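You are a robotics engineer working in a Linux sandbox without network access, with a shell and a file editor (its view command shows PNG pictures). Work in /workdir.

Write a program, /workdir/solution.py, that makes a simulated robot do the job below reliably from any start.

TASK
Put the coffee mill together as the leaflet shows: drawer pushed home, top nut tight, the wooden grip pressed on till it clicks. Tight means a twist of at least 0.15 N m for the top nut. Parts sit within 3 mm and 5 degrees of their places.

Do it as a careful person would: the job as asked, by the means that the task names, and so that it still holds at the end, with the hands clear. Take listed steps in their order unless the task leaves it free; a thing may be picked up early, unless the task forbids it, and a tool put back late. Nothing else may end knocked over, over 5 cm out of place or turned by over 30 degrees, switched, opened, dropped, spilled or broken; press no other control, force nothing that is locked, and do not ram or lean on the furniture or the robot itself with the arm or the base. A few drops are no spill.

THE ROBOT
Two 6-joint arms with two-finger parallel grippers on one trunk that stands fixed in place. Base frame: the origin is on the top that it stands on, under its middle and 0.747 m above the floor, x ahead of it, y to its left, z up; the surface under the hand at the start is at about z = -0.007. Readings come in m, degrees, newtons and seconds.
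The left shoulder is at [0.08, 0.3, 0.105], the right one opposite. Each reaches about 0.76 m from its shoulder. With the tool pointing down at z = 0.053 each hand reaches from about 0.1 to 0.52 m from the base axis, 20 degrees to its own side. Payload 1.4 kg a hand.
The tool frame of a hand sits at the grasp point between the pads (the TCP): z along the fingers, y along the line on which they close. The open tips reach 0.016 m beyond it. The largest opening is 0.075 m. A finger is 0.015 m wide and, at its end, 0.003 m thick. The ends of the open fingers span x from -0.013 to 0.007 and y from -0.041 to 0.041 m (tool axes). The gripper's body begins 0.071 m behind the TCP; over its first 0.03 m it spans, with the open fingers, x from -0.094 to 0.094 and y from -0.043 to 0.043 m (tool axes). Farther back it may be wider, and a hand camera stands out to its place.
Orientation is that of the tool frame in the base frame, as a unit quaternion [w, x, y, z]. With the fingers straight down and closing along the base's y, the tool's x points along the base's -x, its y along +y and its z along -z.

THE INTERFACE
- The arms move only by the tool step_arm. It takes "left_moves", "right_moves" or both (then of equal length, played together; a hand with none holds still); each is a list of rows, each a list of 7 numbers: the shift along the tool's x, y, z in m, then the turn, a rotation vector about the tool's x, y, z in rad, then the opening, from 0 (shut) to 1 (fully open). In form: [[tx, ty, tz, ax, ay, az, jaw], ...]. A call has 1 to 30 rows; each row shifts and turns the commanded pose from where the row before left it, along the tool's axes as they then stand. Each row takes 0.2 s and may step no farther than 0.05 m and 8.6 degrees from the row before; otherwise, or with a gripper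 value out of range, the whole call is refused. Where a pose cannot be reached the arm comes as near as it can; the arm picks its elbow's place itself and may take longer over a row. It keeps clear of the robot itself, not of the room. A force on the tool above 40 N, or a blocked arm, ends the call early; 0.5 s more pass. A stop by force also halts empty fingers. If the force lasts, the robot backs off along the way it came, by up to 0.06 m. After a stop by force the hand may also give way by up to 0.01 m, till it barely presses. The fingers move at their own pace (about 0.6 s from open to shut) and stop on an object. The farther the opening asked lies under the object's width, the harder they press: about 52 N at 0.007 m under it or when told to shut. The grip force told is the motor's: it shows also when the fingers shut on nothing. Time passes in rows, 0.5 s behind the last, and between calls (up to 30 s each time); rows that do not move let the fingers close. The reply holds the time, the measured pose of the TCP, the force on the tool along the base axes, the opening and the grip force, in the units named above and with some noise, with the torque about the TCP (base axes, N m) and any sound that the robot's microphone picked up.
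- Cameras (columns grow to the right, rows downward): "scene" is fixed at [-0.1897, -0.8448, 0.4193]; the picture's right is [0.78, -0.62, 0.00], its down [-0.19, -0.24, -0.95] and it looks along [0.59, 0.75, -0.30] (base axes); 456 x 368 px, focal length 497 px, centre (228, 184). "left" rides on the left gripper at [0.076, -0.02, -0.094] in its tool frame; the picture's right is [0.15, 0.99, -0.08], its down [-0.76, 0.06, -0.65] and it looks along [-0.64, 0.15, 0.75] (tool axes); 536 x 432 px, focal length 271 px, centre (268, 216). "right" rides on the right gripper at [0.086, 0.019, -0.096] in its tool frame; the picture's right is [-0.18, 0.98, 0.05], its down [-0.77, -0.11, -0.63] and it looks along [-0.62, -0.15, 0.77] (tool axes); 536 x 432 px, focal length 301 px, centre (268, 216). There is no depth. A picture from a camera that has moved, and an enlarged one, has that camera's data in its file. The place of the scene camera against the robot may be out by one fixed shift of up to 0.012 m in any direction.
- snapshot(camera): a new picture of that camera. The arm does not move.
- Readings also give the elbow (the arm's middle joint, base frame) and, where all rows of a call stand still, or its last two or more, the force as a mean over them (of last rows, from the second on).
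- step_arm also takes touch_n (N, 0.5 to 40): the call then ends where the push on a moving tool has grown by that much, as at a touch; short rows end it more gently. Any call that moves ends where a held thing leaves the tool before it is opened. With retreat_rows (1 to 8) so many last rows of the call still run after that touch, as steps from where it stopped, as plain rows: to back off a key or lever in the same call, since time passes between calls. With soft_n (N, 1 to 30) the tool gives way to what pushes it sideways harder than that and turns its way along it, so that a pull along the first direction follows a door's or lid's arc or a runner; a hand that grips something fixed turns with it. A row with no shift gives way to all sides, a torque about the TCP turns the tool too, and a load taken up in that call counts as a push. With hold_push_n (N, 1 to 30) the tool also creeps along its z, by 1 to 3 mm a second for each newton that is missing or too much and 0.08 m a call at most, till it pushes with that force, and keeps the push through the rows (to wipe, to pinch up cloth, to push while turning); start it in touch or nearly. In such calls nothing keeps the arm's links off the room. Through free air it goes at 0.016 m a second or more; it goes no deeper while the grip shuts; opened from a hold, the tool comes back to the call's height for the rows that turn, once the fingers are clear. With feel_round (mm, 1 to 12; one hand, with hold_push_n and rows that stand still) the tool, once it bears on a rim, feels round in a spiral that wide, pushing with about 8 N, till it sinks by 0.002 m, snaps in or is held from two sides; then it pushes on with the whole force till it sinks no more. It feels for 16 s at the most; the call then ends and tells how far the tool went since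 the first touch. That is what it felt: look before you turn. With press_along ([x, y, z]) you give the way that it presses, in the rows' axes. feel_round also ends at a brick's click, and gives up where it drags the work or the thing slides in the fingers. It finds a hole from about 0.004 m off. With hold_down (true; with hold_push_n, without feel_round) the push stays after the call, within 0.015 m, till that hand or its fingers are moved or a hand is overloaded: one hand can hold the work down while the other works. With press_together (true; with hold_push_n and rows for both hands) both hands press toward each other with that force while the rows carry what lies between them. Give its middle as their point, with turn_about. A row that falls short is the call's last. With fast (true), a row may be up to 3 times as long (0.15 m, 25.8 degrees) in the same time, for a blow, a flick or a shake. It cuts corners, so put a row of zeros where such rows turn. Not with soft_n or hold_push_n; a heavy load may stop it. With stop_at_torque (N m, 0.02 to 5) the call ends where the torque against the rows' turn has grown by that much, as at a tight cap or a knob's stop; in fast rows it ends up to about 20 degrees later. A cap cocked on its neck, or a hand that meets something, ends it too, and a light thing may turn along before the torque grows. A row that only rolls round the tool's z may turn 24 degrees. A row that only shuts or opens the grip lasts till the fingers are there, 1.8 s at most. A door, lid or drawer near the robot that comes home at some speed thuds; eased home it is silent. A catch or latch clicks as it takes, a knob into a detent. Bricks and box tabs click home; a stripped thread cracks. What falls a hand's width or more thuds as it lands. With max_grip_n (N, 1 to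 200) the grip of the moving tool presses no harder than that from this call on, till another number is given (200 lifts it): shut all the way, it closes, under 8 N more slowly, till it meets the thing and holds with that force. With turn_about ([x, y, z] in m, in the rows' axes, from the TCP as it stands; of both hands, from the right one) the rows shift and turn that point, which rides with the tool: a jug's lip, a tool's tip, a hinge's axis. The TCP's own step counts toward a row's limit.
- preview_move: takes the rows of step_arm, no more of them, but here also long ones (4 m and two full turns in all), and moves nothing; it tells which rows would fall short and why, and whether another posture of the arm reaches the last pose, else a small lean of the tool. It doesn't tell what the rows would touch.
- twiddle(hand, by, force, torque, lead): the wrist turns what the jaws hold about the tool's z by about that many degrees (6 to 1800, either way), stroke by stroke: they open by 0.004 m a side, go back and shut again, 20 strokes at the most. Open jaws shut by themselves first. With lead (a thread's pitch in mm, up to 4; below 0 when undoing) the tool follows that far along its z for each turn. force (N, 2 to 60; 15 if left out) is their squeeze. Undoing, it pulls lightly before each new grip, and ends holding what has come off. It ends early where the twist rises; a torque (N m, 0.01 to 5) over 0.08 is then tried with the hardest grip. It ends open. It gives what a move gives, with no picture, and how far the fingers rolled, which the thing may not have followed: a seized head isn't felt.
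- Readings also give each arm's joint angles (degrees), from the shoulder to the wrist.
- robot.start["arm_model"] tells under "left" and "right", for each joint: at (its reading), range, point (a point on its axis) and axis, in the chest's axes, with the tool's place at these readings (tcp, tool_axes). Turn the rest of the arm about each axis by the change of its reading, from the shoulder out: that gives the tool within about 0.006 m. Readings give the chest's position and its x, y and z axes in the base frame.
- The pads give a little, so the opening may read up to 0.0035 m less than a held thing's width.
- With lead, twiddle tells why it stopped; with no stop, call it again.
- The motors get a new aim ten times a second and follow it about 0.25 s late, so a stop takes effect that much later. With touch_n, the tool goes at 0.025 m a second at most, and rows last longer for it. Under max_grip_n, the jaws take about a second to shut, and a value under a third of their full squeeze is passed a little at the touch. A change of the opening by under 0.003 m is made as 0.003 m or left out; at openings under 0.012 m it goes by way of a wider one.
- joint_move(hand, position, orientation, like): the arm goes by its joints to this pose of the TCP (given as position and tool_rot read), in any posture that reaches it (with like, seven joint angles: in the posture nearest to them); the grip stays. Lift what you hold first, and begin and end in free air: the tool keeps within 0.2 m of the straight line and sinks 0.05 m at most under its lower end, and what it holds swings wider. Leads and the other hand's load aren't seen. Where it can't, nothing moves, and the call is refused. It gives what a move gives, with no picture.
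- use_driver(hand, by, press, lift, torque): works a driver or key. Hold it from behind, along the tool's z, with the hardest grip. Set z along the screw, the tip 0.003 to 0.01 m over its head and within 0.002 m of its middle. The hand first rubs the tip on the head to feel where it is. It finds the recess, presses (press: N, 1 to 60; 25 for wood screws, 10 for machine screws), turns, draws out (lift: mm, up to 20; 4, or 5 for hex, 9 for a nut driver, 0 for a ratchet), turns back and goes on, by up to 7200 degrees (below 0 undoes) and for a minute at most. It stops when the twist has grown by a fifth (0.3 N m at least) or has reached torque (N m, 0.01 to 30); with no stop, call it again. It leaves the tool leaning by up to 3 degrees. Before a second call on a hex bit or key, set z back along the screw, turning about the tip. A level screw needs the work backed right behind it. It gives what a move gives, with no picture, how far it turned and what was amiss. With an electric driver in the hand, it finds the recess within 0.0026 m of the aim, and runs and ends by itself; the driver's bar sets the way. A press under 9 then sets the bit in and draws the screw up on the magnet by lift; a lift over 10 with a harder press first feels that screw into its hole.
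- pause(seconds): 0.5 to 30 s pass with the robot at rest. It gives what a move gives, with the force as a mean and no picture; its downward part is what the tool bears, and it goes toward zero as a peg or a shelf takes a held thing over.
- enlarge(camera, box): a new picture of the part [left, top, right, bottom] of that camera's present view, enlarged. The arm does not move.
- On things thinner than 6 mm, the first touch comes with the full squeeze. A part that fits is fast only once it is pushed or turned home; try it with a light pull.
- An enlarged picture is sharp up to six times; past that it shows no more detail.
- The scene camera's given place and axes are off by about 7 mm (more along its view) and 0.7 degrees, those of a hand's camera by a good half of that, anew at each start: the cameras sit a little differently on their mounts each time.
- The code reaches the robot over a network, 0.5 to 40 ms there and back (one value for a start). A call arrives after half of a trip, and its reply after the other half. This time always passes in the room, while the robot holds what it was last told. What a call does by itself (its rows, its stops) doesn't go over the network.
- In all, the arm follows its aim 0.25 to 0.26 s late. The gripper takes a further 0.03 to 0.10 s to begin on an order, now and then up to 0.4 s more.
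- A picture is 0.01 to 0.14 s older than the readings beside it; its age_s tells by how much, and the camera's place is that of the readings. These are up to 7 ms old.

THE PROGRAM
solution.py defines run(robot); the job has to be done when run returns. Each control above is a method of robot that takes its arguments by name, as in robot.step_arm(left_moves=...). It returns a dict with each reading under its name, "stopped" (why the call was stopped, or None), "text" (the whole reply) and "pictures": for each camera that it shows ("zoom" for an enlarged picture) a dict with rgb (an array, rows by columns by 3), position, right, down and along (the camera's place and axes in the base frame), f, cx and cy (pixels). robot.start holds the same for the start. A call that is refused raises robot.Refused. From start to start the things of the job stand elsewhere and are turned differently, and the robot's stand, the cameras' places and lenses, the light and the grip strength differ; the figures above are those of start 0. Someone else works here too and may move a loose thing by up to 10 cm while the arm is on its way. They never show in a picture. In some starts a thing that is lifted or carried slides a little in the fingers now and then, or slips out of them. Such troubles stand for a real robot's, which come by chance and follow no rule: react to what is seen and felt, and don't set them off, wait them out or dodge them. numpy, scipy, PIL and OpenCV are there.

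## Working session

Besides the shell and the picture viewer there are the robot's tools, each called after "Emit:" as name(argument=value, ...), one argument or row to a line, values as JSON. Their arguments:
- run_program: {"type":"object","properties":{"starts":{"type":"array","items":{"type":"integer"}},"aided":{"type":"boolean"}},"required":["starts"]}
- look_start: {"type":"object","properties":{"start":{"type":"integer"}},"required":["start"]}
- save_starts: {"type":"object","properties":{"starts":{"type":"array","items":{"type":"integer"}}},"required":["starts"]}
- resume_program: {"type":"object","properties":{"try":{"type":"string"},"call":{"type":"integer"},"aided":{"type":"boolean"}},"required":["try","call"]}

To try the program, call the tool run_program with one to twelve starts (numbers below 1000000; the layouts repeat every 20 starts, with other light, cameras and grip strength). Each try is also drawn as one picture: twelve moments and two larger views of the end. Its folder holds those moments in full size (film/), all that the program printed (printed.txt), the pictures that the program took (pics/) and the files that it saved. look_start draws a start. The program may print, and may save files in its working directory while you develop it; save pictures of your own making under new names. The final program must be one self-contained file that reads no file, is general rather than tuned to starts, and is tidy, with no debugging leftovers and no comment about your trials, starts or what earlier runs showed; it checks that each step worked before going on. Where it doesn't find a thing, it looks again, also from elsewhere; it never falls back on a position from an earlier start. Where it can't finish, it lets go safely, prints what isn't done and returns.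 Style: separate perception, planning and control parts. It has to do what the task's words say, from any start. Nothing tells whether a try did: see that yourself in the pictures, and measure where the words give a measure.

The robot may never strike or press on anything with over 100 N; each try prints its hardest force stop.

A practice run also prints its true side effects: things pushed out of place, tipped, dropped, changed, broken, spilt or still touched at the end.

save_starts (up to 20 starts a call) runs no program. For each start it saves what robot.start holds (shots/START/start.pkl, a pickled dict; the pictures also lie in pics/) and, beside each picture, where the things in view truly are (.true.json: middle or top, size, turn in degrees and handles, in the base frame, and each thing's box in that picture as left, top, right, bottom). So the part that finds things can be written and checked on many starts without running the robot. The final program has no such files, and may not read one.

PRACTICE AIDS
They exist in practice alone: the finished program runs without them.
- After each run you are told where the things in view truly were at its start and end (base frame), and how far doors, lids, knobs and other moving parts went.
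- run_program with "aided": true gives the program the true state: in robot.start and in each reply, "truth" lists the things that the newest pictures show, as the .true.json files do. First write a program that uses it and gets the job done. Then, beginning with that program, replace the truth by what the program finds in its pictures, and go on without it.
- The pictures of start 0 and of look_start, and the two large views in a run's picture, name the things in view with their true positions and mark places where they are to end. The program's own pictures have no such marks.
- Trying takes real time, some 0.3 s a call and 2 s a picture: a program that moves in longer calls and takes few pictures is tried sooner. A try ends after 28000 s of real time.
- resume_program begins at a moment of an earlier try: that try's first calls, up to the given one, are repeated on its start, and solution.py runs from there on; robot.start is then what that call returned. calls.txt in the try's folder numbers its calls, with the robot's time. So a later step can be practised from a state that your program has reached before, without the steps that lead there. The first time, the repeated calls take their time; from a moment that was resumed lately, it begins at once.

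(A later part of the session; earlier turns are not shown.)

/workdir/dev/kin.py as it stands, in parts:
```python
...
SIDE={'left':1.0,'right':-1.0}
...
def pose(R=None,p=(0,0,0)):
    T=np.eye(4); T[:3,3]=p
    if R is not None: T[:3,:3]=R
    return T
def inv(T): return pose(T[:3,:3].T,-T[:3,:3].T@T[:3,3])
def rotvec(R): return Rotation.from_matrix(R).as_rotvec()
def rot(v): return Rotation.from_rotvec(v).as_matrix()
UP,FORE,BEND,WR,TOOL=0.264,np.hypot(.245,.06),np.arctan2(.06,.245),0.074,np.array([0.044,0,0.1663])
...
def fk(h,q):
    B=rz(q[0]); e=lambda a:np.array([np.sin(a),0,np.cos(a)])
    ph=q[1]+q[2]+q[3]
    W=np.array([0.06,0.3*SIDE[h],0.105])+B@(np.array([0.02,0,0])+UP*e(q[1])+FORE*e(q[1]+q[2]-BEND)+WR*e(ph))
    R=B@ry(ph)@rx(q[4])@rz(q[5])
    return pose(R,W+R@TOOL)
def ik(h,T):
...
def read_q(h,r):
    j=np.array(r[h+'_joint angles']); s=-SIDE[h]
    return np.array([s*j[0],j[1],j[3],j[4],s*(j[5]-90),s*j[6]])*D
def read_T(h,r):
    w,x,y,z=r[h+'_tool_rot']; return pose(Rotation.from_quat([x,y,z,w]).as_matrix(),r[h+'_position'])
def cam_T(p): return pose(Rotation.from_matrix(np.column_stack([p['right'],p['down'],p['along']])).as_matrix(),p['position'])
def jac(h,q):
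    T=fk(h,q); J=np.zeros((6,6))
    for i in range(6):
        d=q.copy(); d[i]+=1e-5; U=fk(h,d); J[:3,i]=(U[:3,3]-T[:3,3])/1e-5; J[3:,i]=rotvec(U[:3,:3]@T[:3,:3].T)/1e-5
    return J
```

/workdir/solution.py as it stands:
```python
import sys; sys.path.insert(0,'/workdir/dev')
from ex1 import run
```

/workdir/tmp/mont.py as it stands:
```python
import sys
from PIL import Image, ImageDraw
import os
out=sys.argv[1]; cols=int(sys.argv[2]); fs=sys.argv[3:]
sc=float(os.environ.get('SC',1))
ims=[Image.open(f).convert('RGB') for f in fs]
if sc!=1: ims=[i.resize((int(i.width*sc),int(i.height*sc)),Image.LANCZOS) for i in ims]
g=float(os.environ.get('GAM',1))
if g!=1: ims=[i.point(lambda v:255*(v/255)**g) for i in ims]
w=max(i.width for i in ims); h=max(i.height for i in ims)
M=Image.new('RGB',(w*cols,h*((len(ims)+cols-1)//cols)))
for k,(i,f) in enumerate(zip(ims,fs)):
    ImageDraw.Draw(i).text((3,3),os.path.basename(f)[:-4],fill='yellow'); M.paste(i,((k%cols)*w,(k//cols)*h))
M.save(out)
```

Emit:
run_program(
  starts=[2,6],
  aided=true,
)

```text
start 2: the program ran to its end; ended at 185 s after 149 calls; force stops 0; side effects: none; picture: runs/005_start2/film.png
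truly, at the start (base frame, m): mill body middle [0.383, -0.052, 0.042], turned -95.0 degrees; mill drawer middle [0.258, 0.168, 0.009], turned 95.0 degrees; burr shaft middle [0.476, -0.204, 0.066], turned 147.0 degrees; ring burr middle [0.55, -0.306, 0.002], turned 27.0 degrees; copper hopper middle [0.493, 0.301, 0.022], turned -176.0 degrees; hopper lid middle [0.397, 0.146, 0.003], turned -41.0 degrees; thrust collar middle [0.246, 0.09, -0.003], turned 84.0 degrees; crank middle [0.284, -0.327, 0.006], turned -64.0 degrees; top nut middle [0.293, -0.246, 0.001], turned -157.0 degrees; crank grip middle [0.333, -0.174, 0.004], turned -64.0 degrees; tube cap middle [0.401, 0.367, 0.001], turned -77.0 degrees; burr holder middle [0.476, -0.204, 0.004], turned -100.0 degrees; tube cap middle [0.471, 0.397, 0.001], turned -96.0 degrees; tube cap middle [0.285, 0.416, 0.001], turned -58.0 degrees; tube cap middle [0.51, 0.445, 0.001], turned -71.0 degrees; tube cap middle [0.443, 0.48, 0.001], turned -129.0 degrees
truly, at the end (base frame, m): mill body middle [0.383, -0.052, 0.042], turned -95.0 degrees; mill drawer middle [0.258, 0.168, 0.009], turned 95.0 degrees; burr shaft middle [0.476, -0.204, 0.066], turned 147.0 degrees; ring burr middle [0.55, -0.306, 0.002], turned 27.0 degrees; copper hopper middle [0.493, 0.301, 0.022], turned -176.0 degrees; hopper lid middle [0.397, 0.146, 0.003], turned -41.0 degrees; thrust collar middle [0.246, 0.09, -0.003], turned 84.0 degrees; crank middle [0.284, -0.327, 0.006], turned -64.0 degrees; top nut middle [0.293, -0.246, 0.001], turned -157.0 degrees; crank grip middle [0.333, -0.174, 0.004], turned -64.0 degrees; tube cap middle [0.285, 0.416, 0.001], turned -58.0 degrees; tube cap middle [0.401, 0.367, 0.001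], turned -77.0 degrees; tube cap middle [0.471, 0.397, 0.001], turned -96.0 degrees; scrap tray middle [0.397, -0.58, 0.01], turned -102.0 degrees; tube cap middle [0.51, 0.445, 0.001], turned -71.0 degrees; burr holder middle [0.476, -0.204, 0.004], turned -100.0 degrees

start 6: the program ran to its end; ended at 173 s after 148 calls; force stops 0; side effects: none; picture: runs/005_start6/film.png
truly, at the start (base frame, m): mill body middle [0.405, -0.061, 0.05], turned 104.0 degrees; mill drawer middle [0.291, 0.072, 0.016], turned 104.0 degrees; burr shaft middle [0.437, -0.176, 0.074], turned -90.0 degrees; ring burr middle [0.29, -0.121, 0.009], turned 105.0 degrees; copper hopper middle [0.425, 0.227, 0.029], turned 52.0 degrees; hopper lid middle [0.427, 0.08, 0.01], turned -22.0 degrees; thrust collar middle [0.228, -0.128, 0.004], turned -95.0 degrees; crank middle [0.354, -0.302, 0.013], turned -141.0 degrees; top nut middle [0.199, -0.227, 0.008], turned 174.0 degrees; crank grip middle [0.128, -0.162, 0.011], turned -174.0 degrees; tube cap middle [0.397, 0.321, 0.007], turned -55.0 degrees; tube cap middle [0.301, 0.371, 0.007], turned -130.0 degrees; burr holder middle [0.437, -0.176, 0.011], turned -82.0 degrees; tube cap middle [0.394, 0.44, 0.007], turned -88.0 degrees; tube cap middle [0.329, 0.438, 0.007], turned -88.0 degrees; tube cap middle [0.469, 0.464, 0.007], turned -58.0 degrees
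truly, at the end (base frame, m): mill body middle [0.405, -0.061, 0.05], turned 104.0 degrees; mill drawer middle [0.291, 0.072, 0.016], turned 104.0 degrees; burr shaft middle [0.437, -0.176, 0.074], turned -90.0 degrees; ring burr middle [0.29, -0.121, 0.009], turned 105.0 degrees; copper hopper middle [0.425, 0.227, 0.029], turned 52.0 degrees; hopper lid middle [0.427, 0.08, 0.01], turned -22.0 degrees; thrust collar middle [0.228, -0.128, 0.004], turned -95.0 degrees; crank middle [0.354, -0.302, 0.013], turned -141.0 degrees; top nut middle [0.199, -0.227, 0.008], turned 174.0 degrees; crank grip middle [0.128, -0.162, 0.011], turned -174.0 degrees; tube cap middle [0.301, 0.371, 0.007], turned -130.0 degrees; tube cap middle [0.329, 0.438, 0.007], turned -88.0 degrees; tube cap middle [0.217, 0.402, 0.007], turned -45.0 degrees; tube cap middle [0.255, 0.461, 0.007], turned -105.0 degrees; tube cap middle [0.394, 0.44, 0.007], turned -88.0 degrees; tube cap middle [0.397, 0.321, 0.007], turned -55.0 degrees
```

```bash
cd /workdir; cat > tmp/b.py <<'E'
import sys,pickle; sys.path.insert(0,'dev')
from kin import *
from scipy.optimize import least_squares
np.set_printoptions(precision=3,suppress=True,linewidth=160)
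for run in ['005_start2','005_start6']:
  log=pickle.load(open(f'runs/{run}/log.pkl','rb'))
  st=log[0][2]
  print(st['truth'][0], len(st['truth']))
  for h in SIDE:
    cmd=read_T(h,st); E=[];DQ=[];TAU=[];Xs=[]
    for n,k,r in log[1:]:
        if n=='step_arm' and h+'_moves' in k:
            for w in k[h+'_moves']: cmd=cmd@pose(rot(w[3:6]),w[:3])
            q=read_q(h,r); T=read_T(h,r); F=fk(h,q)
            E.append(np.r_[(T[:3,3]-F[:3,3])*1000,rotvec(T[:3,:3]@F[:3,:3].T)/D,(ik(h,T)-q)/D])
            DQ.append((ik(h,cmd)-q)/D); TAU.append(jac(h,q).T@np.r_[r[h+'_mean force'],r[h+'_wrist_torque']])
        if n=='snapshot' and k['camera']==h:
            X=inv(T)@cam_T(r['pictures'][h]); Xs.append(np.r_[X[:3,3]*1000,rotvec(X[:3,:3])/D])
    E=np.array(E);DQ=np.array(DQ);TAU=np.array(TAU)
    print(h,'fk err mean',E.mean(0),'\n   sd',E.std(0))
    print(' X',np.mean(Xs,0),np.std(Xs,0))
    print(' dq mean',DQ.mean(0),'sd',DQ.std(0))
    for j in range(6):
        c=np.polyfit(DQ[:,j],TAU[:,j],1); print('  j',j,'Kp',-c[0]/D,'off',c[1],'res',np.std(TAU[:,j]-np.polyval(c,DQ[:,j])),'range',np.percentile(TAU[:,j],[5,25,75,95]))
E
python3 tmp/b.py; SC=0.85 python3 tmp/mont.py tmp/m.png 4 $(ls runs/005_start2/pics/*left.png | sed -n '2~6p') $(ls runs/005_start2/pics/*right.png | sed -n '2~6p')
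```

```text
{'name': 'mill body', 'centre': [0.383, -0.052, 0.042], 'size': [0.122, 0.12, 0.1], 'yaw': -95.0, 'tilt': 0, 'foot_top_z': [-0.008, 0.092]} 16Traceback (most recent call last):
  File "/workdir/tmp/b.py", line 16, in <module>
    DQ.append((ik(h,cmd)-q)/D); TAU.append(jac(h,q).T@np.r_[r[h+'_mean force'],r[h+'_wrist_torque']])
                                                            ~^^^^^^^^^^^^^^^^^
KeyError: 'left_mean force'
```

View /workdir/tmp/m.png

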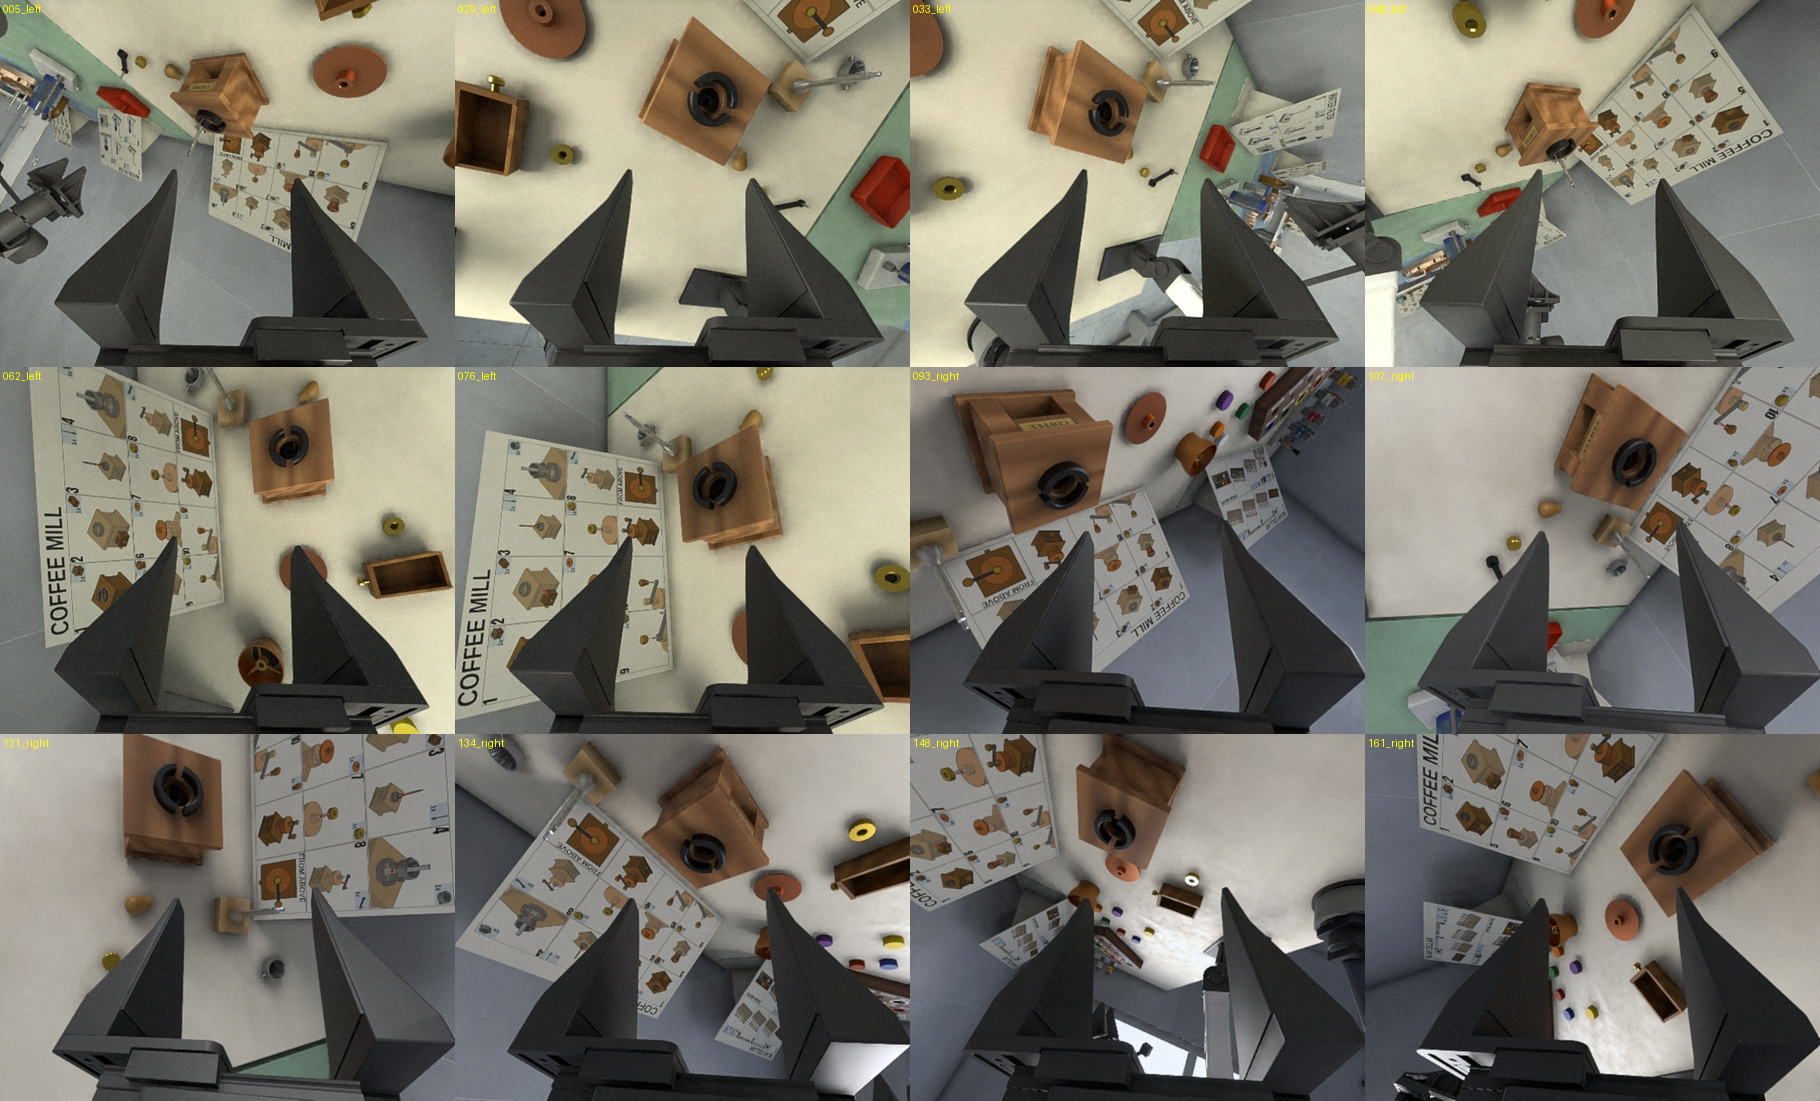

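```bash
cd /workdir; sed -i "s/r\[h+'_mean force'\]/r.get(h+'_mean force',r[h+'_ft_force'])/" tmp/b.py; python3 tmp/b.py
```

```text
{'name': 'mill body', 'centre': [0.383, -0.052, 0.042], 'size': [0.122, 0.12, 0.1], 'yaw': -95.0, 'tilt': 0, 'foot_top_z': [-0.008, 0.092]} 16
left fk err mean [-0.012  0.001  0.073  0.003 -0.008 -0.006 -0.     0.004 -0.022  0.014 -0.002  0.014] 
   sd [0.172 0.179 0.229 0.055 0.071 0.059 0.045 0.063 0.087 0.097 0.072 0.066]
 X [ 81.949 -15.105 -91.889 -31.889 -28.311  81.245] [0.186 0.154 0.195 0.058 0.052 0.053]
 dq mean [ 0.062  0.183 -0.431  0.322  0.046  0.103] sd [0.441 0.72  0.929 0.981 0.922 0.716]
  j 0 Kp 44.939221660907954 off 0.07537699292756186 res 0.5762087953658012 range [-0.981 -0.482  0.432  1.162]
  j 1 Kp -18.003293920664767 off 0.19667690897777912 res 0.5834766382327967 range [-0.739 -0.308  0.803  0.962]
  j 2 Kp 82.22622370085291 off -0.1471811783692789 res 0.5145662471246176 range [-1.45  -1.165  1.915  2.135]
  j 3 Kp -19.85326767379535 off 0.18105420992169882 res 0.7926029789702 range [-0.999 -0.554  1.143  1.421]
  j 4 Kp 0.21668240135753888 off -0.016672275626073613 res 0.1905729256673042 range [-0.291 -0.152  0.137  0.293]
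  j 5 Kp 3.941779490966041 off -0.007364030342844068 res 0.1667798077600883 range [-0.358 -0.118  0.113  0.183]
right fk err mean [-0.045  0.024  0.031  0.002 -0.008  0.006  0.014 -0.01   0.001 -0.004  0.004  0.009] 
   sd [0.157 0.198 0.222 0.055 0.054 0.059 0.059 0.056 0.079 0.076 0.066 0.076]
 X [ 84.544  16.07  -97.423 -25.002 -40.077  92.664] [0.171 0.22  0.181 0.049 0.07  0.055]
 dq mean [-0.001  0.113 -0.359  0.125 -0.024 -0.084] sd [0.385 0.688 0.961 0.907 0.924 0.798]
  j 0 Kp 12.068261021481643 off 0.09483539785856464 res 0.4223464139464374 range [-0.532 -0.247  0.344  0.841]
  j 1 Kp -23.21372907845477 off 0.14346470613524281 res 0.5990242920935825 range [-0.639 -0.412  0.838  1.106]
  j 2 Kp 81.38697445420588 off -0.25562209048543183 res 0.6817466623780603 range [-1.604 -1.334  1.477  2.377]
  j 3 Kp -18.937564507812517 off 0.12121012552883767 res 0.8785131177669273 range [-1.044 -0.741  0.716  1.752]
  j 4 Kp -3.821817776061444 off 0.03870925469467031 res 0.16448163265266696 range [-0.254 -0.105  0.153  0.304]
  j 5 Kp 4.096506298385837 off -0.03785815114259675 res 0.17534088789854718 range [-0.315 -0.159  0.082  0.267]
{'name': 'mill body', 'centre': [0.405, -0.061, 0.05], 'size': [0.126, 0.124, 0.103], 'yaw': 104.0, 'tilt': 0, 'foot_top_z': [-0.001, 0.102]} 16
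left fk err mean [-0.002 -0.013  0.106 -0.003 -0.005  0.002  0.003  0.004 -0.021  0.015  0.003  0.001] 
   sd [0.231 0.217 0.265 0.057 0.07  0.075 0.046 0.071 0.088 0.092 0.082 0.076]
 X [ 76.378 -13.171 -91.965 -34.315 -28.468  76.024] [0.159 0.216 0.133 0.12  0.115 0.06 ]
 dq mean [ 0.082  0.311 -0.446  0.076  0.167  0.069] sd [0.5   0.796 0.961 0.903 0.994 0.696]
  j 0 Kp 56.04216385175705 off 0.1143895438149088 res 0.6095070107948553 range [-0.902 -0.531  0.499  1.436]
  j 1 Kp -17.371233727736833 off 0.08460143547182998 res 0.6674857356701942 range [-0.796 -0.486  0.828  1.183]
  j 2 Kp 86.36349381478433 off -0.23725758316780593 res 0.4883619635920792 range [-1.667 -1.165  1.833  2.314]
  j 3 Kp -21.624949456520945 off 0.294036131618213 res 0.8893481348759932 range [-1.084 -0.594  1.259  1.592]
  j 4 Kp -0.631760388534753 off 0.05715811916762267 res 0.20906050830898207 range [-0.29  -0.118  0.228  0.33 ]
  j 5 Kp 3.897244269338209 off -0.044690069194280216 res 0.18205157337598785 range [-0.316 -0.21   0.059  0.283]
right fk err mean [-0.015 -0.069 -0.052 -0.018  0.02  -0.01  -0.006  0.012 -0.009  0.025  0.009  0.004] 
   sd [0.209 0.185 0.229 0.059 0.057 0.071 0.051 0.071 0.095 0.087 0.068 0.088]
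 X [ 79.528  12.63  -94.905 -27.563 -33.337  94.722] [0.169 0.143 0.174 0.119 0.111 0.053]
 dq mean [-0.026  0.091 -0.351  0.005  0.095  0.034] sd [0.504 0.748 1.005 0.901 0.928 0.584]
  j 0 Kp 25.702609032216014 off 0.043381904287309876 res 0.3899989708375637 range [-0.551 -0.208  0.364  0.814]
  j 1 Kp -31.812998808101735 off 0.2672833476830331 res 0.5389908453971188 range [-0.66  -0.38   0.797  1.207]
  j 2 Kp 80.46844825035993 off 0.08673417765964767 res 0.6577125511110583 range [-1.698 -1.143  1.916  2.322]
  j 3 Kp -20.405638352257807 off 0.3695066002270274 res 0.9397943631892441 range [-1.401 -0.488  1.217  1.669]
  j 4 Kp -1.1753341083255948 off -0.04704435174601411 res 0.17486560037182197 range [-0.343 -0.186  0.052  0.191]
  j 5 Kp 7.744562359313173 off 0.00397295381531375 res 0.1916902676386439 range [-0.394 -0.156  0.141  0.236]
```

```bash
cd /workdir; cat > tmp/b.py <<'E'
import sys,pickle; sys.path.insert(0,'dev')
from kin import *
from scipy.optimize import least_squares
np.set_printoptions(precision=2,suppress=True,linewidth=200)
for run in ['005_start2']:
  log=pickle.load(open(f'runs/{run}/log.pkl','rb'))
  st=log[0][2]
  for h in ['right']:
    cmd=read_T(h,st); prev=ik(h,cmd)
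    for n,k,r in log[1:]:
        if n=='step_arm' and h+'_moves' in k:
            for w in k[h+'_moves']: cmd=cmd@pose(rot(w[3:6]),w[:3])
            q=read_q(h,r); T=read_T(h,r); qc=ik(h,cmd)
            w=np.r_[r.get(h+'_mean force',r[h+'_ft_force']),r[h+'_wrist_torque']]
            print('mv',np.round((qc-prev)/D).astype(int),'dq',(qc-q)/D,'tau',jac(h,q).T@w,'w',w); prev=qc
E
python3 tmp/b.py | head -30
```

```text
mv [-20 -40  11  -7   1  -1] dq [-0.2 -0.4  0.3 -0.5  0.4 -0.3] tau [ 0.16 -0.5  -1.4  -0.85 -0.17  0.15] w [ 2.6   0.06  4.22  0.1   0.08 -0.08]
mv [ 45   1  22 -28 -35  24] dq [ 0.33  0.69  0.98 -1.02 -0.92  0.78] tau [-0.31 -0.72 -1.02 -0.3  -0.02  0.03] w [ 0.7  -0.66  3.03 -0.14  0.02  0.  ]
mv [14 -2 -2  5 36 42] dq [ 0.15 -0.51 -1.12  0.92  0.6   0.72] tau [-0.34  0.85  0.94  0.19  0.26 -0.18] w [ 1.19 -0.75 -2.95  0.06 -0.1   0.11]
mv [  6  15 -19   5   4  12] dq [ 0.49  0.96 -1.57  1.25  0.91  1.04] tau [-0.21  0.88  1.93  1.26  0.16 -0.3 ] w [-2.06 -3.39 -4.06  0.05 -0.06  0.07]
mv [-17  15 -10  12  -8  13] dq [-0.29  1.14 -1.49  1.12 -0.63  0.62] tau [ 0.29  1.2   2.64  1.8   0.22 -0.41] w [-5.79 -3.29 -5.03 -0.02 -0.15  0.02]
mv [  5 -18 -16  11  10  16] dq [ 0.66 -0.81 -0.42  0.66  1.02  1.04] tau [-0.42  1.03  1.26  0.68  0.27 -0.18] w [ 0.27 -1.56 -3.9   0.04 -0.1   0.08]
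mv [ 11  28 -12   4   8 -23] dq [ 0.07  0.79 -0.76  0.47  0.81 -1.08] tau [-0.3   1.6   2.55  2.05  0.09 -0.31] w [-4.32 -5.05 -6.32  0.09  0.   -0.03]
mv [  6 -40  48 -13   1  22] dq [ 0.16 -0.57  0.08 -0.38  0.78  0.69] tau [-0.17 -0.69 -1.55 -0.88  0.08  0.09] w [ 2.18  1.21  3.84 -0.05  0.08  0.1 ]
mv [-23  -7  22 -35 -13  -2] dq [-0.13 -0.42  1.04 -1.37 -0.56 -0.43] tau [ 0.22 -0.56 -1.68 -0.99 -0.11  0.24] w [ 2.35  2.54  3.25 -0.06  0.1  -0.1 ]
mv [-14  20 -21  12 -21   2] dq [-0.15  1.03 -1.34  0.6  -1.    0.59] tau [ 0.66  1.    2.21  1.25  0.04 -0.34] w [-4.32 -0.29 -4.51 -0.05 -0.12 -0.01]
mv [ -2 -14  18  -9 -14 -12] dq [-0.57 -0.48  0.58 -0.74 -1.15 -0.87] tau [-0.44 -0.4  -1.57 -0.83  0.05  0.36] w [ 3.48  1.09  3.35 -0.02  0.12 -0.12]
mv [ -9 -12   6   8   1  10] dq [-0.37 -0.24  0.5   1.1  -0.27  0.61] tau [-0.07 -0.45 -1.34 -0.78 -0.13  0.07] w [ 2.28  0.79  2.75 -0.02 -0.09  0.02]
mv [  1  10   5   4 -14   0] dq [ 0.16  0.8   0.34  1.09 -0.86  0.66] tau [ 0.06 -0.58 -0.76 -0.25 -0.2  -0.08] w [-0.01  0.2   2.   -0.09 -0.1   0.01]
mv [-15   3 -12   1  -2 -24] dq [-0.27  0.5  -1.    0.49 -1.04 -0.88] tau [ 1.11  0.42  1.5   0.69  0.07 -0.19] w [-2.63  3.1  -3.51 -0.04  0.   -0.05]
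mv [  2 -19  -3  18   6  -2] dq [ 0.76 -0.64 -0.97  0.97  1.14 -0.27] tau [ 0.04  0.44  1.07  0.39  0.3  -0.08] w [-0.71 -0.18 -3.33  0.09 -0.01  0.  ]
mv [-16   4   5  12 -12 -20] dq [-0.73 -0.27  0.66  1.51 -1.5  -1.43] tau [ 0.12 -0.26 -0.57 -0.11 -0.27  0.05] w [ 0.75  1.16  1.99 -0.11  0.   -0.05]
mv [  8  -6  17 -14   0  17] dq [ 0.73 -0.55  0.78 -1.08 -0.96  1.29] tau [-0.56 -0.05 -0.7  -0.21 -0.01  0.1 ] w [ 0.56 -2.68  2.18 -0.09  0.08  0.  ]
mv [ 37  28 -21 -28  26  -9] dq [ 0.45  0.82 -1.45 -0.87  1.05 -0.51] tau [ 0.57  0.74  2.23  1.34 -0.1  -0.16] w [-4.8  -1.76 -3.58  0.05  0.13  0.02]
mv [ 23  22 -48  46  24 -48] dq [ 0.32  0.78 -0.98  0.55  0.63 -0.81] tau [ 0.05  0.97  2.35  1.74  0.12 -0.08] w [-4.63 -4.54 -5.92  0.08  0.01 -0.06]
mv [  4 -11  11  -1  14 -28] dq [ 0.3  -0.75  0.63 -0.16  0.76 -0.63] tau [-0.1  -0.63 -1.87 -1.33  0.11 -0.01] w [ 3.86  3.02  4.79  0.06  0.08 -0.05]
mv [ 17  -1  15  -5  17 -16] dq [ 0.39 -0.71  0.62 -0.61  1.01 -0.55] tau [ 0.36 -0.31 -1.59 -1.03  0.15 -0.13] w [ 2.4   4.3   3.28 -0.01  0.1  -0.02]
mv [-15   0  -7   4 -31  -9] dq [-0.43 -0.64 -1.27  0.76 -0.79 -0.52] tau [ 0.21  0.81  0.97  0.17 -0.18  0.13] w [-1.25  0.17 -3.55  0.04 -0.05 -0.08]
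mv [-22 -23  26 -23  -6  -7] dq [-0.37 -0.52  0.96 -0.97 -0.62 -0.64] tau [ 0.14 -0.46 -1.37 -0.78 -0.11  0.03] w [ 1.8   1.9   3.16 -0.04  0.09 -0.1 ]
mv [-11   5  -5   4  -7 -15] dq [-0.54  0.69 -1.14  0.81 -0.93 -0.99] tau [ 0.35  0.85  2.15  1.27 -0.1   0.25] w [-3.92  0.33 -4.67 -0.05 -0.05 -0.09]
mv [-15  18 -17   8 -14 -13] dq [-0.46  1.   -1.56  1.05 -1.06 -1.22] tau [0.43 0.94 1.78 0.97 0.08 0.19] w [-3.14  1.02 -4.11 -0.09 -0.04 -0.08]
mv [ 27 -16   1  14  18 -12] dq [ 0.06 -0.2   0.31  0.9   0.65 -0.97] tau [-0.26 -0.42 -1.41 -1.04  0.09 -0.14] w [ 3.06  0.57  3.36  0.1  -0.02 -0.03]
mv [ 19  28 -18  -5  29 -13] dq [ 0.11  1.11 -1.5  -0.45  0.78 -0.77] tau [-0.79  1.09  2.32  1.59 -0.25  0.38] w [-3.47 -4.63 -4.99  0.03  0.1  -0.07]
mv [  6 -19  12   5   2 -13] dq [ 0.23 -0.57  0.14  1.13  0.94 -0.75] tau [ 0.13 -0.58 -1.52 -1.06  0.16 -0.07] w [ 2.26  2.27  3.59  0.15  0.03 -0.03]
mv [ 30 -24  32 -28  29  -2] dq [ 0.04 -0.38  0.85 -1.18  0.85 -0.89] tau [ 0.47 -0.31 -1.32 -0.63  0.07 -0.16] w [-0.14  2.34  3.66 -0.03  0.12  0.02]
mv [-17  -7  12  -3 -12  25] dq [-0.2  -0.3   0.78 -1.04 -0.51  0.97] tau [ 0.82 -0.27 -1.19 -0.55 -0.04 -0.25] w [-1.42  2.93  3.12 -0.12 -0.04  0.02]
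```

```bash
cd /workdir; cat > dev/ba0.py <<'E'
import sys,pickle,cv2,time; sys.path.insert(0,'/workdir/dev')
from kin import *
import scipy.sparse as sp
from scipy.sparse.linalg import spsolve
def load(run):
    log=pickle.load(open(f'/workdir/runs/{run}/log.pkl','rb')); st=log[0][2]; V=[]; last=st
    prevq={h:read_q(h,st) for h in SIDE}; mv={h:np.zeros(6) for h in SIDE}
    for h in SIDE: V.append(dict(h=h,q=ik(h,read_T(h,st)),p=st['pictures'][h],mv=mv[h]))
    V.append(dict(h='scene',p=st['pictures']['scene']))
    for n,k,r in log[1:]:
        if n=='step_arm': last=r
        if n=='snapshot':
            h=k['camera']; q=(ik(h,read_T(h,last))+read_q(h,last))/2; V.append(dict(h=h,q=q,p=r['pictures'][h],mv=q-prevq[h])); prevq[h]=q
    return st,V
def main(run):
    st,V=load(run); sift=cv2.SIFT_create(1500,contrastThreshold=0.02)
    masks={}
    for h in SIDE:
        A=np.array([v['p']['rgb'].mean(2) for v in V if v['h']==h]); m=np.percentile(A,70,axis=0)<105; m[:185]=0
        masks[h]=(1-cv2.dilate(m.astype(np.uint8),np.ones((13,13))))*255
    for v in V:
        p=v['p']; g=cv2.cvtColor(p['rgb'],cv2.COLOR_RGB2GRAY); kp,de=sift.detectAndCompute(g,masks.get(v['h']))
        uv=np.array([k.pt for k in kp])-0.25+0.5; v['n']=(uv-[p['cx'],p['cy']])/p['f']; v['de']=np.sqrt(de/de.sum(1,keepdims=True)); v['T']=cam_T(p)
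    par={}
    def find(a):
        while par.setdefault(a,a)!=a: par[a]=par[par[a]]; a=par[a]
        return a
    for i,a in enumerate(V):
        for j,b in enumerate(V[:i]):
            S=a['de']@b['de'].T; o=S.argmax(1); s1=S.max(1); mut=S.argmax(0)[o]==np.arange(len(o)); S[np.arange(len(o)),o]=0; s2=S.max(1)
            k=np.where(mut&((1-s1)<0.55*(1-s2)))[0]
            if len(k)<20: continue
            E,m=cv2.findEssentialMat(a['n'][k],b['n'][o[k]],np.eye(3),cv2.RANSAC,0.999,1/280)
            if m is None or m.sum()<18: continue
            for x in k[m.ravel()>0]: par[find((i,x))]=find((j,o[x]))
    tr={}
    for a in list(par): tr.setdefault(find(a),[]).append(a)
    tr=[t for t in tr.values() if len(t)>=4 and len({i for i,_ in t})==len(t)]
    P=[];obs=[]
    for t in tr:
        A=np.zeros((3,3));b=np.zeros(3);ds=[]
        for i,x in t:
            d=V[i]['T'][:3,:3]@[*V[i]['n'][x],1]; d/=np.linalg.norm(d); M=np.eye(3)-np.outer(d,d); A+=M; b+=M@V[i]['T'][:3,3]; ds.append(d)
        X=np.linalg.solve(A,b); e=[np.dot(d,(X-V[i]['T'][:3,3])/np.linalg.norm(X-V[i]['T'][:3,3])) for d,(i,_) in zip(ds,t)]
        if min(e)<np.cos(10*D) or np.linalg.eigvalsh(A)[0]/len(t)<0.003: continue
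        for i,x in t: obs.append((i,len(P),*V[i]['n'][x]))
        P.append(X)
    P=np.array(P); obs=np.array(obs); ci=obs[:,0].astype(int); pi=obs[:,1].astype(int); T=np.array([v['T'] for v in V]); T0=T.copy(); n=len(V)
    for it in range(30):
        c=np.einsum('nji,nj->ni',T[ci,:3,:3],P[pi]-T[ci,:3,3]); u=c[:,:2]/c[:,2:]; r=(u-obs[:,2:])*280
        sc=max(0.5,20*0.7**it); e=np.linalg.norm(r,axis=1); w=1/np.sqrt(1+(e/sc)**2)/sc
        Jc=np.zeros((len(c),2,3)); Jc[:,0,0]=Jc[:,1,1]=1/c[:,2]; Jc[:,:,2]=-u/c[:,2:]; Jc*=280
        Jp=Jc@T[ci,:3,:3].transpose(0,2,1); Jr=np.cross(Jc,c[:,None,:])
        Jall=np.concatenate([-Jp,Jr,Jp],2)*w[:,None,None]
        cols=np.concatenate([ci[:,None]*6+np.arange(6),6*n+pi[:,None]*3+np.arange(3)],1)
        J=sp.csr_matrix((Jall.ravel(),(np.repeat(np.arange(2*len(c)),9),np.repeat(cols,2,0).ravel())))
        pw=np.r_[np.tile([1/0.05**2]*3+[1/0.5**2]*3,n),np.full(P.size,1.0)]
        pr=np.r_[np.concatenate([np.r_[T[i,:3,3]-T0[i,:3,3],rotvec(T0[i,:3,:3].T@T[i,:3,:3])] for i in range(n)]),np.zeros(P.size)]
        d=-spsolve((J.T@J+sp.diags(pw)).tocsc(),J.T@(r*w[:,None]).ravel()+pw*pr)
        for i in range(n): T[i,:3,3]+=d[6*i:6*i+3]; T[i,:3,:3]=T[i,:3,:3]@rot(d[6*i+3:6*i+6])
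        P+=d[6*n:].reshape(-1,3)
    print(len(P),len(obs),'median px',np.median(e))
    H=(J.T@J).tocsr()
    out=[dict(h=v['h'],q=v.get('q'),mv=v.get('mv'),T0=T0[i],T=T[i],n=int(((ci==i)&(e<1)).sum()),H=H[6*i:6*i+6,6*i:6*i+6].toarray()) for i,v in enumerate(V)]
    print([o['n'] for o in out]); pickle.dump((out,P),open(f'/workdir/tmp/ba_{run}.pkl','wb'))
if __name__=='__main__':
    for r in sys.argv[1:]: main(r)
E
time python3 dev/ba0.py 005_start2 005_start6
cat > tmp/c.py <<'E'
import sys,pickle; sys.path.insert(0,'dev')
from kin import *
from scipy.optimize import least_squares
np.set_printoptions(precision=2,suppress=True,linewidth=200)
def grav(h,q):
    # horizontal lever arms -> rough gravity torque
    def U(q):
        T=fk(h,q); e=np.cos
        z_el=UP*e(q[1]); z_w=z_el+FORE*e(q[1]+q[2]-BEND); W=T@[*(-TOOL),1]; G=T@[-0.04,0,-0.11,1]
        return 9.81*(1.2*z_el/2+0.9*(z_el+z_w)/2+0.45*(z_w+W[2])/2+0.35*W[2]+0.7*G[2])
    return -np.array([(U(q+1e-5*np.eye(6)[i])-U(q))/1e-5 for i in range(6)])
for run in sys.argv[1:]:
  out,P=pickle.load(open(f'tmp/ba_{run}.pkl','rb'))
  O=[o for o in out if o['h']!='scene' and o['n']>40]
  for o in O: o['g']=grav(o['h'],o['q']); o['X']=inv(fk(o['h'],o['q']))@o['T0']
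  for mode in ['off','off+grav','off+grav+back','off+grav+back+base','off+grav+back+base+gain']:
    def res(x,show=False):
        G=pose(rot(x[:3]*D),x[3:6]/1000); R=[]
        for o in O:
            y=x[7:43] if o['h']=='left' else x[43:]
            dq=y[:6].copy()
            if 'grav' in mode: dq+=y[12:18]*o['g']
            if 'back' in mode: dq+=y[18:24]*np.sign(o['mv'])
            if 'gain' in mode: dq+=y[30:36]*(o['q']-np.array([0,0,90,60,0,0])*D)
            b=np.array([.06,.3*SIDE[o['h']],0]); B=pose(None,b)@pose(rot(y[24:27]*D),y[27:30]/1000)@pose(None,-b) if 'base' in mode else np.eye(4)
            M=B@fk(o['h'],o['q']+dq*D)@o['X']@pose(rot(y[6:9]*D),y[9:12]/1000)
            T=o['T'].copy(); T[:3,3]*=1+x[6]/100; T=G@T
            R.append(np.r_[(T[:3,3]-M[:3,3])*1000,rotvec(M[:3,:3].T@T[:3,:3])/D*4])
        R=np.array(R)
        if show: return R
        return np.r_[R.ravel(),x[7:]*np.tile(np.r_[[.1]*6,[1]*3,[.2]*3,[.1]*12,[1]*3,[.3]*3,[.3]*6],2)]
    s=least_squares(res,np.zeros(79),loss='soft_l1',max_nfev=15); R=res(s.x,True)
    print(run,mode,len(O),'rms mm',np.sqrt((R[:,:3]**2).mean(0)),'deg',np.sqrt((R[:,3:]**2).mean(0))/4,'G',s.x[:7])
    for y in (s.x[7:43],s.x[43:]): print('   off',y[:6],'X',y[6:12],'grav',y[12:18],'back',y[18:24],*(['base',y[24:30],'gain',y[30:]] if 'base' in mode else []))
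E
time python3 tmp/c.py 005_start2 005_start6
```

```text
1283 11652 median px 0.333302138761121
[19, 0, 70, 134, 145, 164, 159, 151, 102, 28, 87, 79, 117, 84, 115, 82, 75, 122, 109, 89, 113, 153, 109, 172, 112, 128, 132, 169, 91, 195, 141, 150, 117, 169, 154, 110, 113, 128, 60, 174, 178, 169, 90, 135, 171, 124, 113, 90, 130, 158, 77, 140, 181, 180, 124, 137, 146, 169, 211, 167, 152, 139, 115, 170, 68, 51, 101, 193, 205, 176, 74, 102, 156, 126, 174]
916 8960 median px 0.3259584688488216
[0, 0, 68, 83, 102, 148, 109, 120, 118, 118, 135, 92, 119, 102, 143, 131, 137, 113, 113, 105, 92, 118, 176, 98, 150, 107, 124, 111, 104, 61, 35, 77, 87, 75, 111, 133, 82, 123, 87, 81, 100, 97, 91, 114, 55, 117, 136, 115, 117, 140, 132, 109, 86, 61, 88, 92, 107, 98, 72, 76, 93, 86, 87, 67, 39, 80, 83, 88, 45, 52, 63, 78, 52, 71, 67]
005_start2 off 71 rms mm [0.83 0.87 0.63] deg [0.16 0.17 0.17] G [ 0.1   0.82  0.63 -1.35 -0.61 -2.09 -0.33]
   off [ 0.63  0.56  0.07  1.58  0.34 -0.28] X [-0.63 -0.12 -0.23  0.76 -2.94  2.61] grav [ 0. -0.  0.  0. -0. -0.] back [ 0. -0.  0.  0. -0. -0.]
   off [ 0.25  0.59  0.23  0.69  0.07 -2.34] X [-0.24  0.27  0.15  1.44 -1.74  5.65] grav [0. 0. 0. 0. 0. 0.] back [0. 0. 0. 0. 0. 0.]
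005_start2 off+grav 71 rms mm [0.73 0.8  0.52] deg [0.11 0.12 0.14] G [ 0.21  1.1   0.69 -3.42  0.29 -2.59 -0.27]
   off [ 0.68  0.25  0.03  1.39  0.48 -0.37] X [-0.46 -0.11 -0.23  0.94 -3.05  2.4 ] grav [0.   0.04 0.06 0.39 2.01 1.89] back [ 0.  0. -0.  0.  0. -0.]
   off [ 0.35  0.47  0.72  0.26 -0.07 -2.16] X [-0.2   0.31  0.17  1.28 -1.92  5.76] grav [-0.    0.03 -0.03  0.45  0.7  -0.48] back [0. 0. 0. 0. 0. 0.]
005_start2 off+grav+back 71 rms mm [0.5  0.44 0.48] deg [0.08 0.07 0.08] G [ 0.19  1.11  0.7  -3.09  0.32 -2.02 -0.37]
   off [ 0.65  0.29 -0.11  1.41  0.49 -0.38] X [-0.44 -0.11 -0.22  0.98 -2.78  2.  ] grav [0.   0.04 0.09 0.29 1.94 1.97] back [-0.2  -0.04 -0.02 -0.03 -0.09 -0.03]
   off [ 0.43  0.53  0.64  0.31 -0.04 -2.17] X [-0.2   0.3   0.19  1.25 -1.92  5.77] grav [ 0.    0.03 -0.04  0.45  0.72 -1.85] back [-0.14 -0.01  0.02 -0.01 -0.05 -0.11]
005_start2 off+grav+back+base 71 rms mm [0.41 0.43 0.38] deg [0.07 0.06 0.06] G [ 0.05  1.1   0.39 -2.91  0.2  -0.31 -0.6 ]
   off [ 0.4   0.07  0.09  1.42  0.42 -0.28] X [-0.46 -0.12 -0.2   0.89 -2.13  1.69] grav [-0.    0.04  0.05  0.24  1.27  0.54] back [-0.2  -0.04 -0.03 -0.04 -0.08 -0.04] base [-0.02  0.31  0.   -0.   -1.19  0.02] gain [-0. -0.  0. -0. -0. -0.]
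   off [ 0.09  0.51  0.43  0.71 -0.09 -2.16] X [-0.2   0.3   0.19  1.21 -1.56  5.6 ] grav [-0.    0.05 -0.02  0.46  1.34  0.57] back [-0.15 -0.04 -0.01 -0.03 -0.06 -0.1 ] base [-0.   -0.31  0.    0.    1.19 -0.02] gain [0. 0. 0. 0. 0. 0.]
005_start2 off+grav+back+base+gain 71 rms mm [0.42 0.42 0.38] deg [0.07 0.05 0.06] G [ 0.04  1.07  0.38 -2.81  0.17 -0.39 -0.63]
   off [ 0.39  0.06 -0.18  1.32  0.42 -0.29] X [-0.46 -0.12 -0.2   0.89 -2.18  1.8 ] grav [-0.    0.04  0.11  0.33  1.51  0.5 ] back [-0.2  -0.04 -0.03 -0.04 -0.08 -0.04] base [-0.03  0.29  0.   -0.   -1.17  0.07] gain [ 0.01 -0.   -0.02  0.15  0.08  0.  ]
   off [ 0.05  0.34  0.69  0.78 -0.09 -2.15] X [-0.21  0.3   0.19  1.2  -1.48  5.62] grav [-0.    0.07 -0.06  0.34  0.17  2.34] back [-0.16 -0.03 -0.01 -0.03 -0.06 -0.1 ] base [-0.04 -0.29  0.    0.    1.17 -0.07] gain [ 0.06 -0.15 -0.06 -0.17 -0.31  0.01]
005_start6 off 70 rms mm [0.75 0.88 0.83] deg [0.15 0.17 0.16] G [ 0.35  0.99  0.44 -4.24  4.86  5.33 -0.37]
   off [ 0.79  0.52 -0.56  3.4  -1.89 -1.1 ] X [-0.54  0.29  0.13  0.83 -0.97  4.68] grav [-0.  0. -0. -0. -0. -0.] back [ 0. -0. -0. -0. -0. -0.]
   off [ 1.24  0.18 -0.18 -0.74 -0.59 -0.2 ] X [ 0.03  0.56 -0.06  6.71  1.17 -1.41] grav [0. 0. 0. 0. 0. 0.] back [0. 0. 0. 0. 0. 0.]
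005_start6 off+grav 70 rms mm [0.73 0.78 0.76] deg [0.13 0.15 0.13] G [ 0.47  1.21  0.46 -6.44  5.63  4.74 -0.19]
   off [ 0.76  0.23 -0.74  3.26 -1.88 -1.17] X [-0.4   0.27  0.1   0.94 -0.97  4.18] grav [-0.    0.05  0.07  0.35  1.51  2.99] back [ 0.  0. -0. -0.  0.  0.]
   off [ 1.27 -0.    0.35 -1.09 -0.74 -0.04] X [ 0.05  0.59 -0.07  6.53  1.24 -1.91] grav [ 0.    0.03 -0.03  0.2   0.47  2.39] back [0. 0. 0. 0. 0. 0.]
005_start6 off+grav+back 70 rms mm [0.47 0.49 0.66] deg [0.1  0.1  0.09] G [ 0.49  1.21  0.54 -6.03  5.85  5.25 -0.32]
   off [ 0.84  0.28 -0.59  3.22 -1.9  -1.18] X [-0.42  0.25  0.09  0.82 -0.67  3.84] grav [0.   0.04 0.04 0.37 1.45 2.74] back [-0.18 -0.03 -0.03 -0.04 -0.05 -0.05]
   off [ 1.36  0.09  0.1  -1.   -0.74 -0.04] X [ 0.04  0.57 -0.06  6.55  1.11 -1.29] grav [-0.    0.02 -0.01  0.11  0.29  0.75] back [-0.16 -0.03 -0.05 -0.06 -0.06 -0.06]
005_start6 off+grav+back+base 70 rms mm [0.43 0.49 0.65] deg [0.1  0.09 0.07] G [ 0.53  1.26  0.34 -6.2   5.91  4.65 -0.23]
   off [ 0.64  0.25 -0.92  3.25 -1.94 -1.13] X [-0.44  0.26  0.1   0.76 -0.57  3.6 ] grav [0.   0.04 0.08 0.28 0.99 0.88] back [-0.18 -0.04 -0.04 -0.04 -0.05 -0.05] base [ 0.12  0.26  0.01  0.01  0.26 -0.35] gain [ 0.  0.  0.  0. -0. -0.]
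   off [ 1.16  0.24  0.32 -1.13 -0.77 -0.  ] X [ 0.05  0.55 -0.03  6.57  0.45 -0.68] grav [ 0.    0.04 -0.01  0.23  1.07  2.89] back [-0.17 -0.03 -0.06 -0.06 -0.07 -0.05] base [ 0.19 -0.29  0.01 -0.01 -0.26  0.35] gain [0. 0. 0. 0. 0. 0.]
005_start6 off+grav+back+base+gain 70 rms mm [0.43 0.49 0.63] deg [0.1  0.09 0.07] G [ 0.53  1.24  0.29 -6.16  5.79  4.63 -0.26]
   off [ 0.58  0.48 -1.12  3.24 -1.94 -1.13] X [-0.44  0.26  0.11  0.77 -0.7   3.84] grav [ 0.    0.    0.11  0.33 -0.12  2.27] back [-0.18 -0.04 -0.04 -0.04 -0.04 -0.05] base [ 0.13  0.25  0.01  0.01  0.27 -0.32] gain [-0.01  0.3   0.06  0.09 -0.35  0.03]
   off [ 1.1  -0.41  1.1  -1.11 -0.77  0.  ] X [ 0.06  0.56 -0.03  6.58  0.79 -1.07] grav [ 0.    0.14 -0.13  0.08  1.51 -0.08] back [-0.17 -0.02 -0.05 -0.06 -0.07 -0.05] base [ 0.15 -0.27  0.01 -0.01 -0.27  0.32] gain [ 0.03 -0.84 -0.14 -0.28  0.18 -0.04]
real	2m7.294s
user	2m39.365s
sys	0m3.885s

real	1m49.855s
user	1m55.220s
sys	0m0.444s
```

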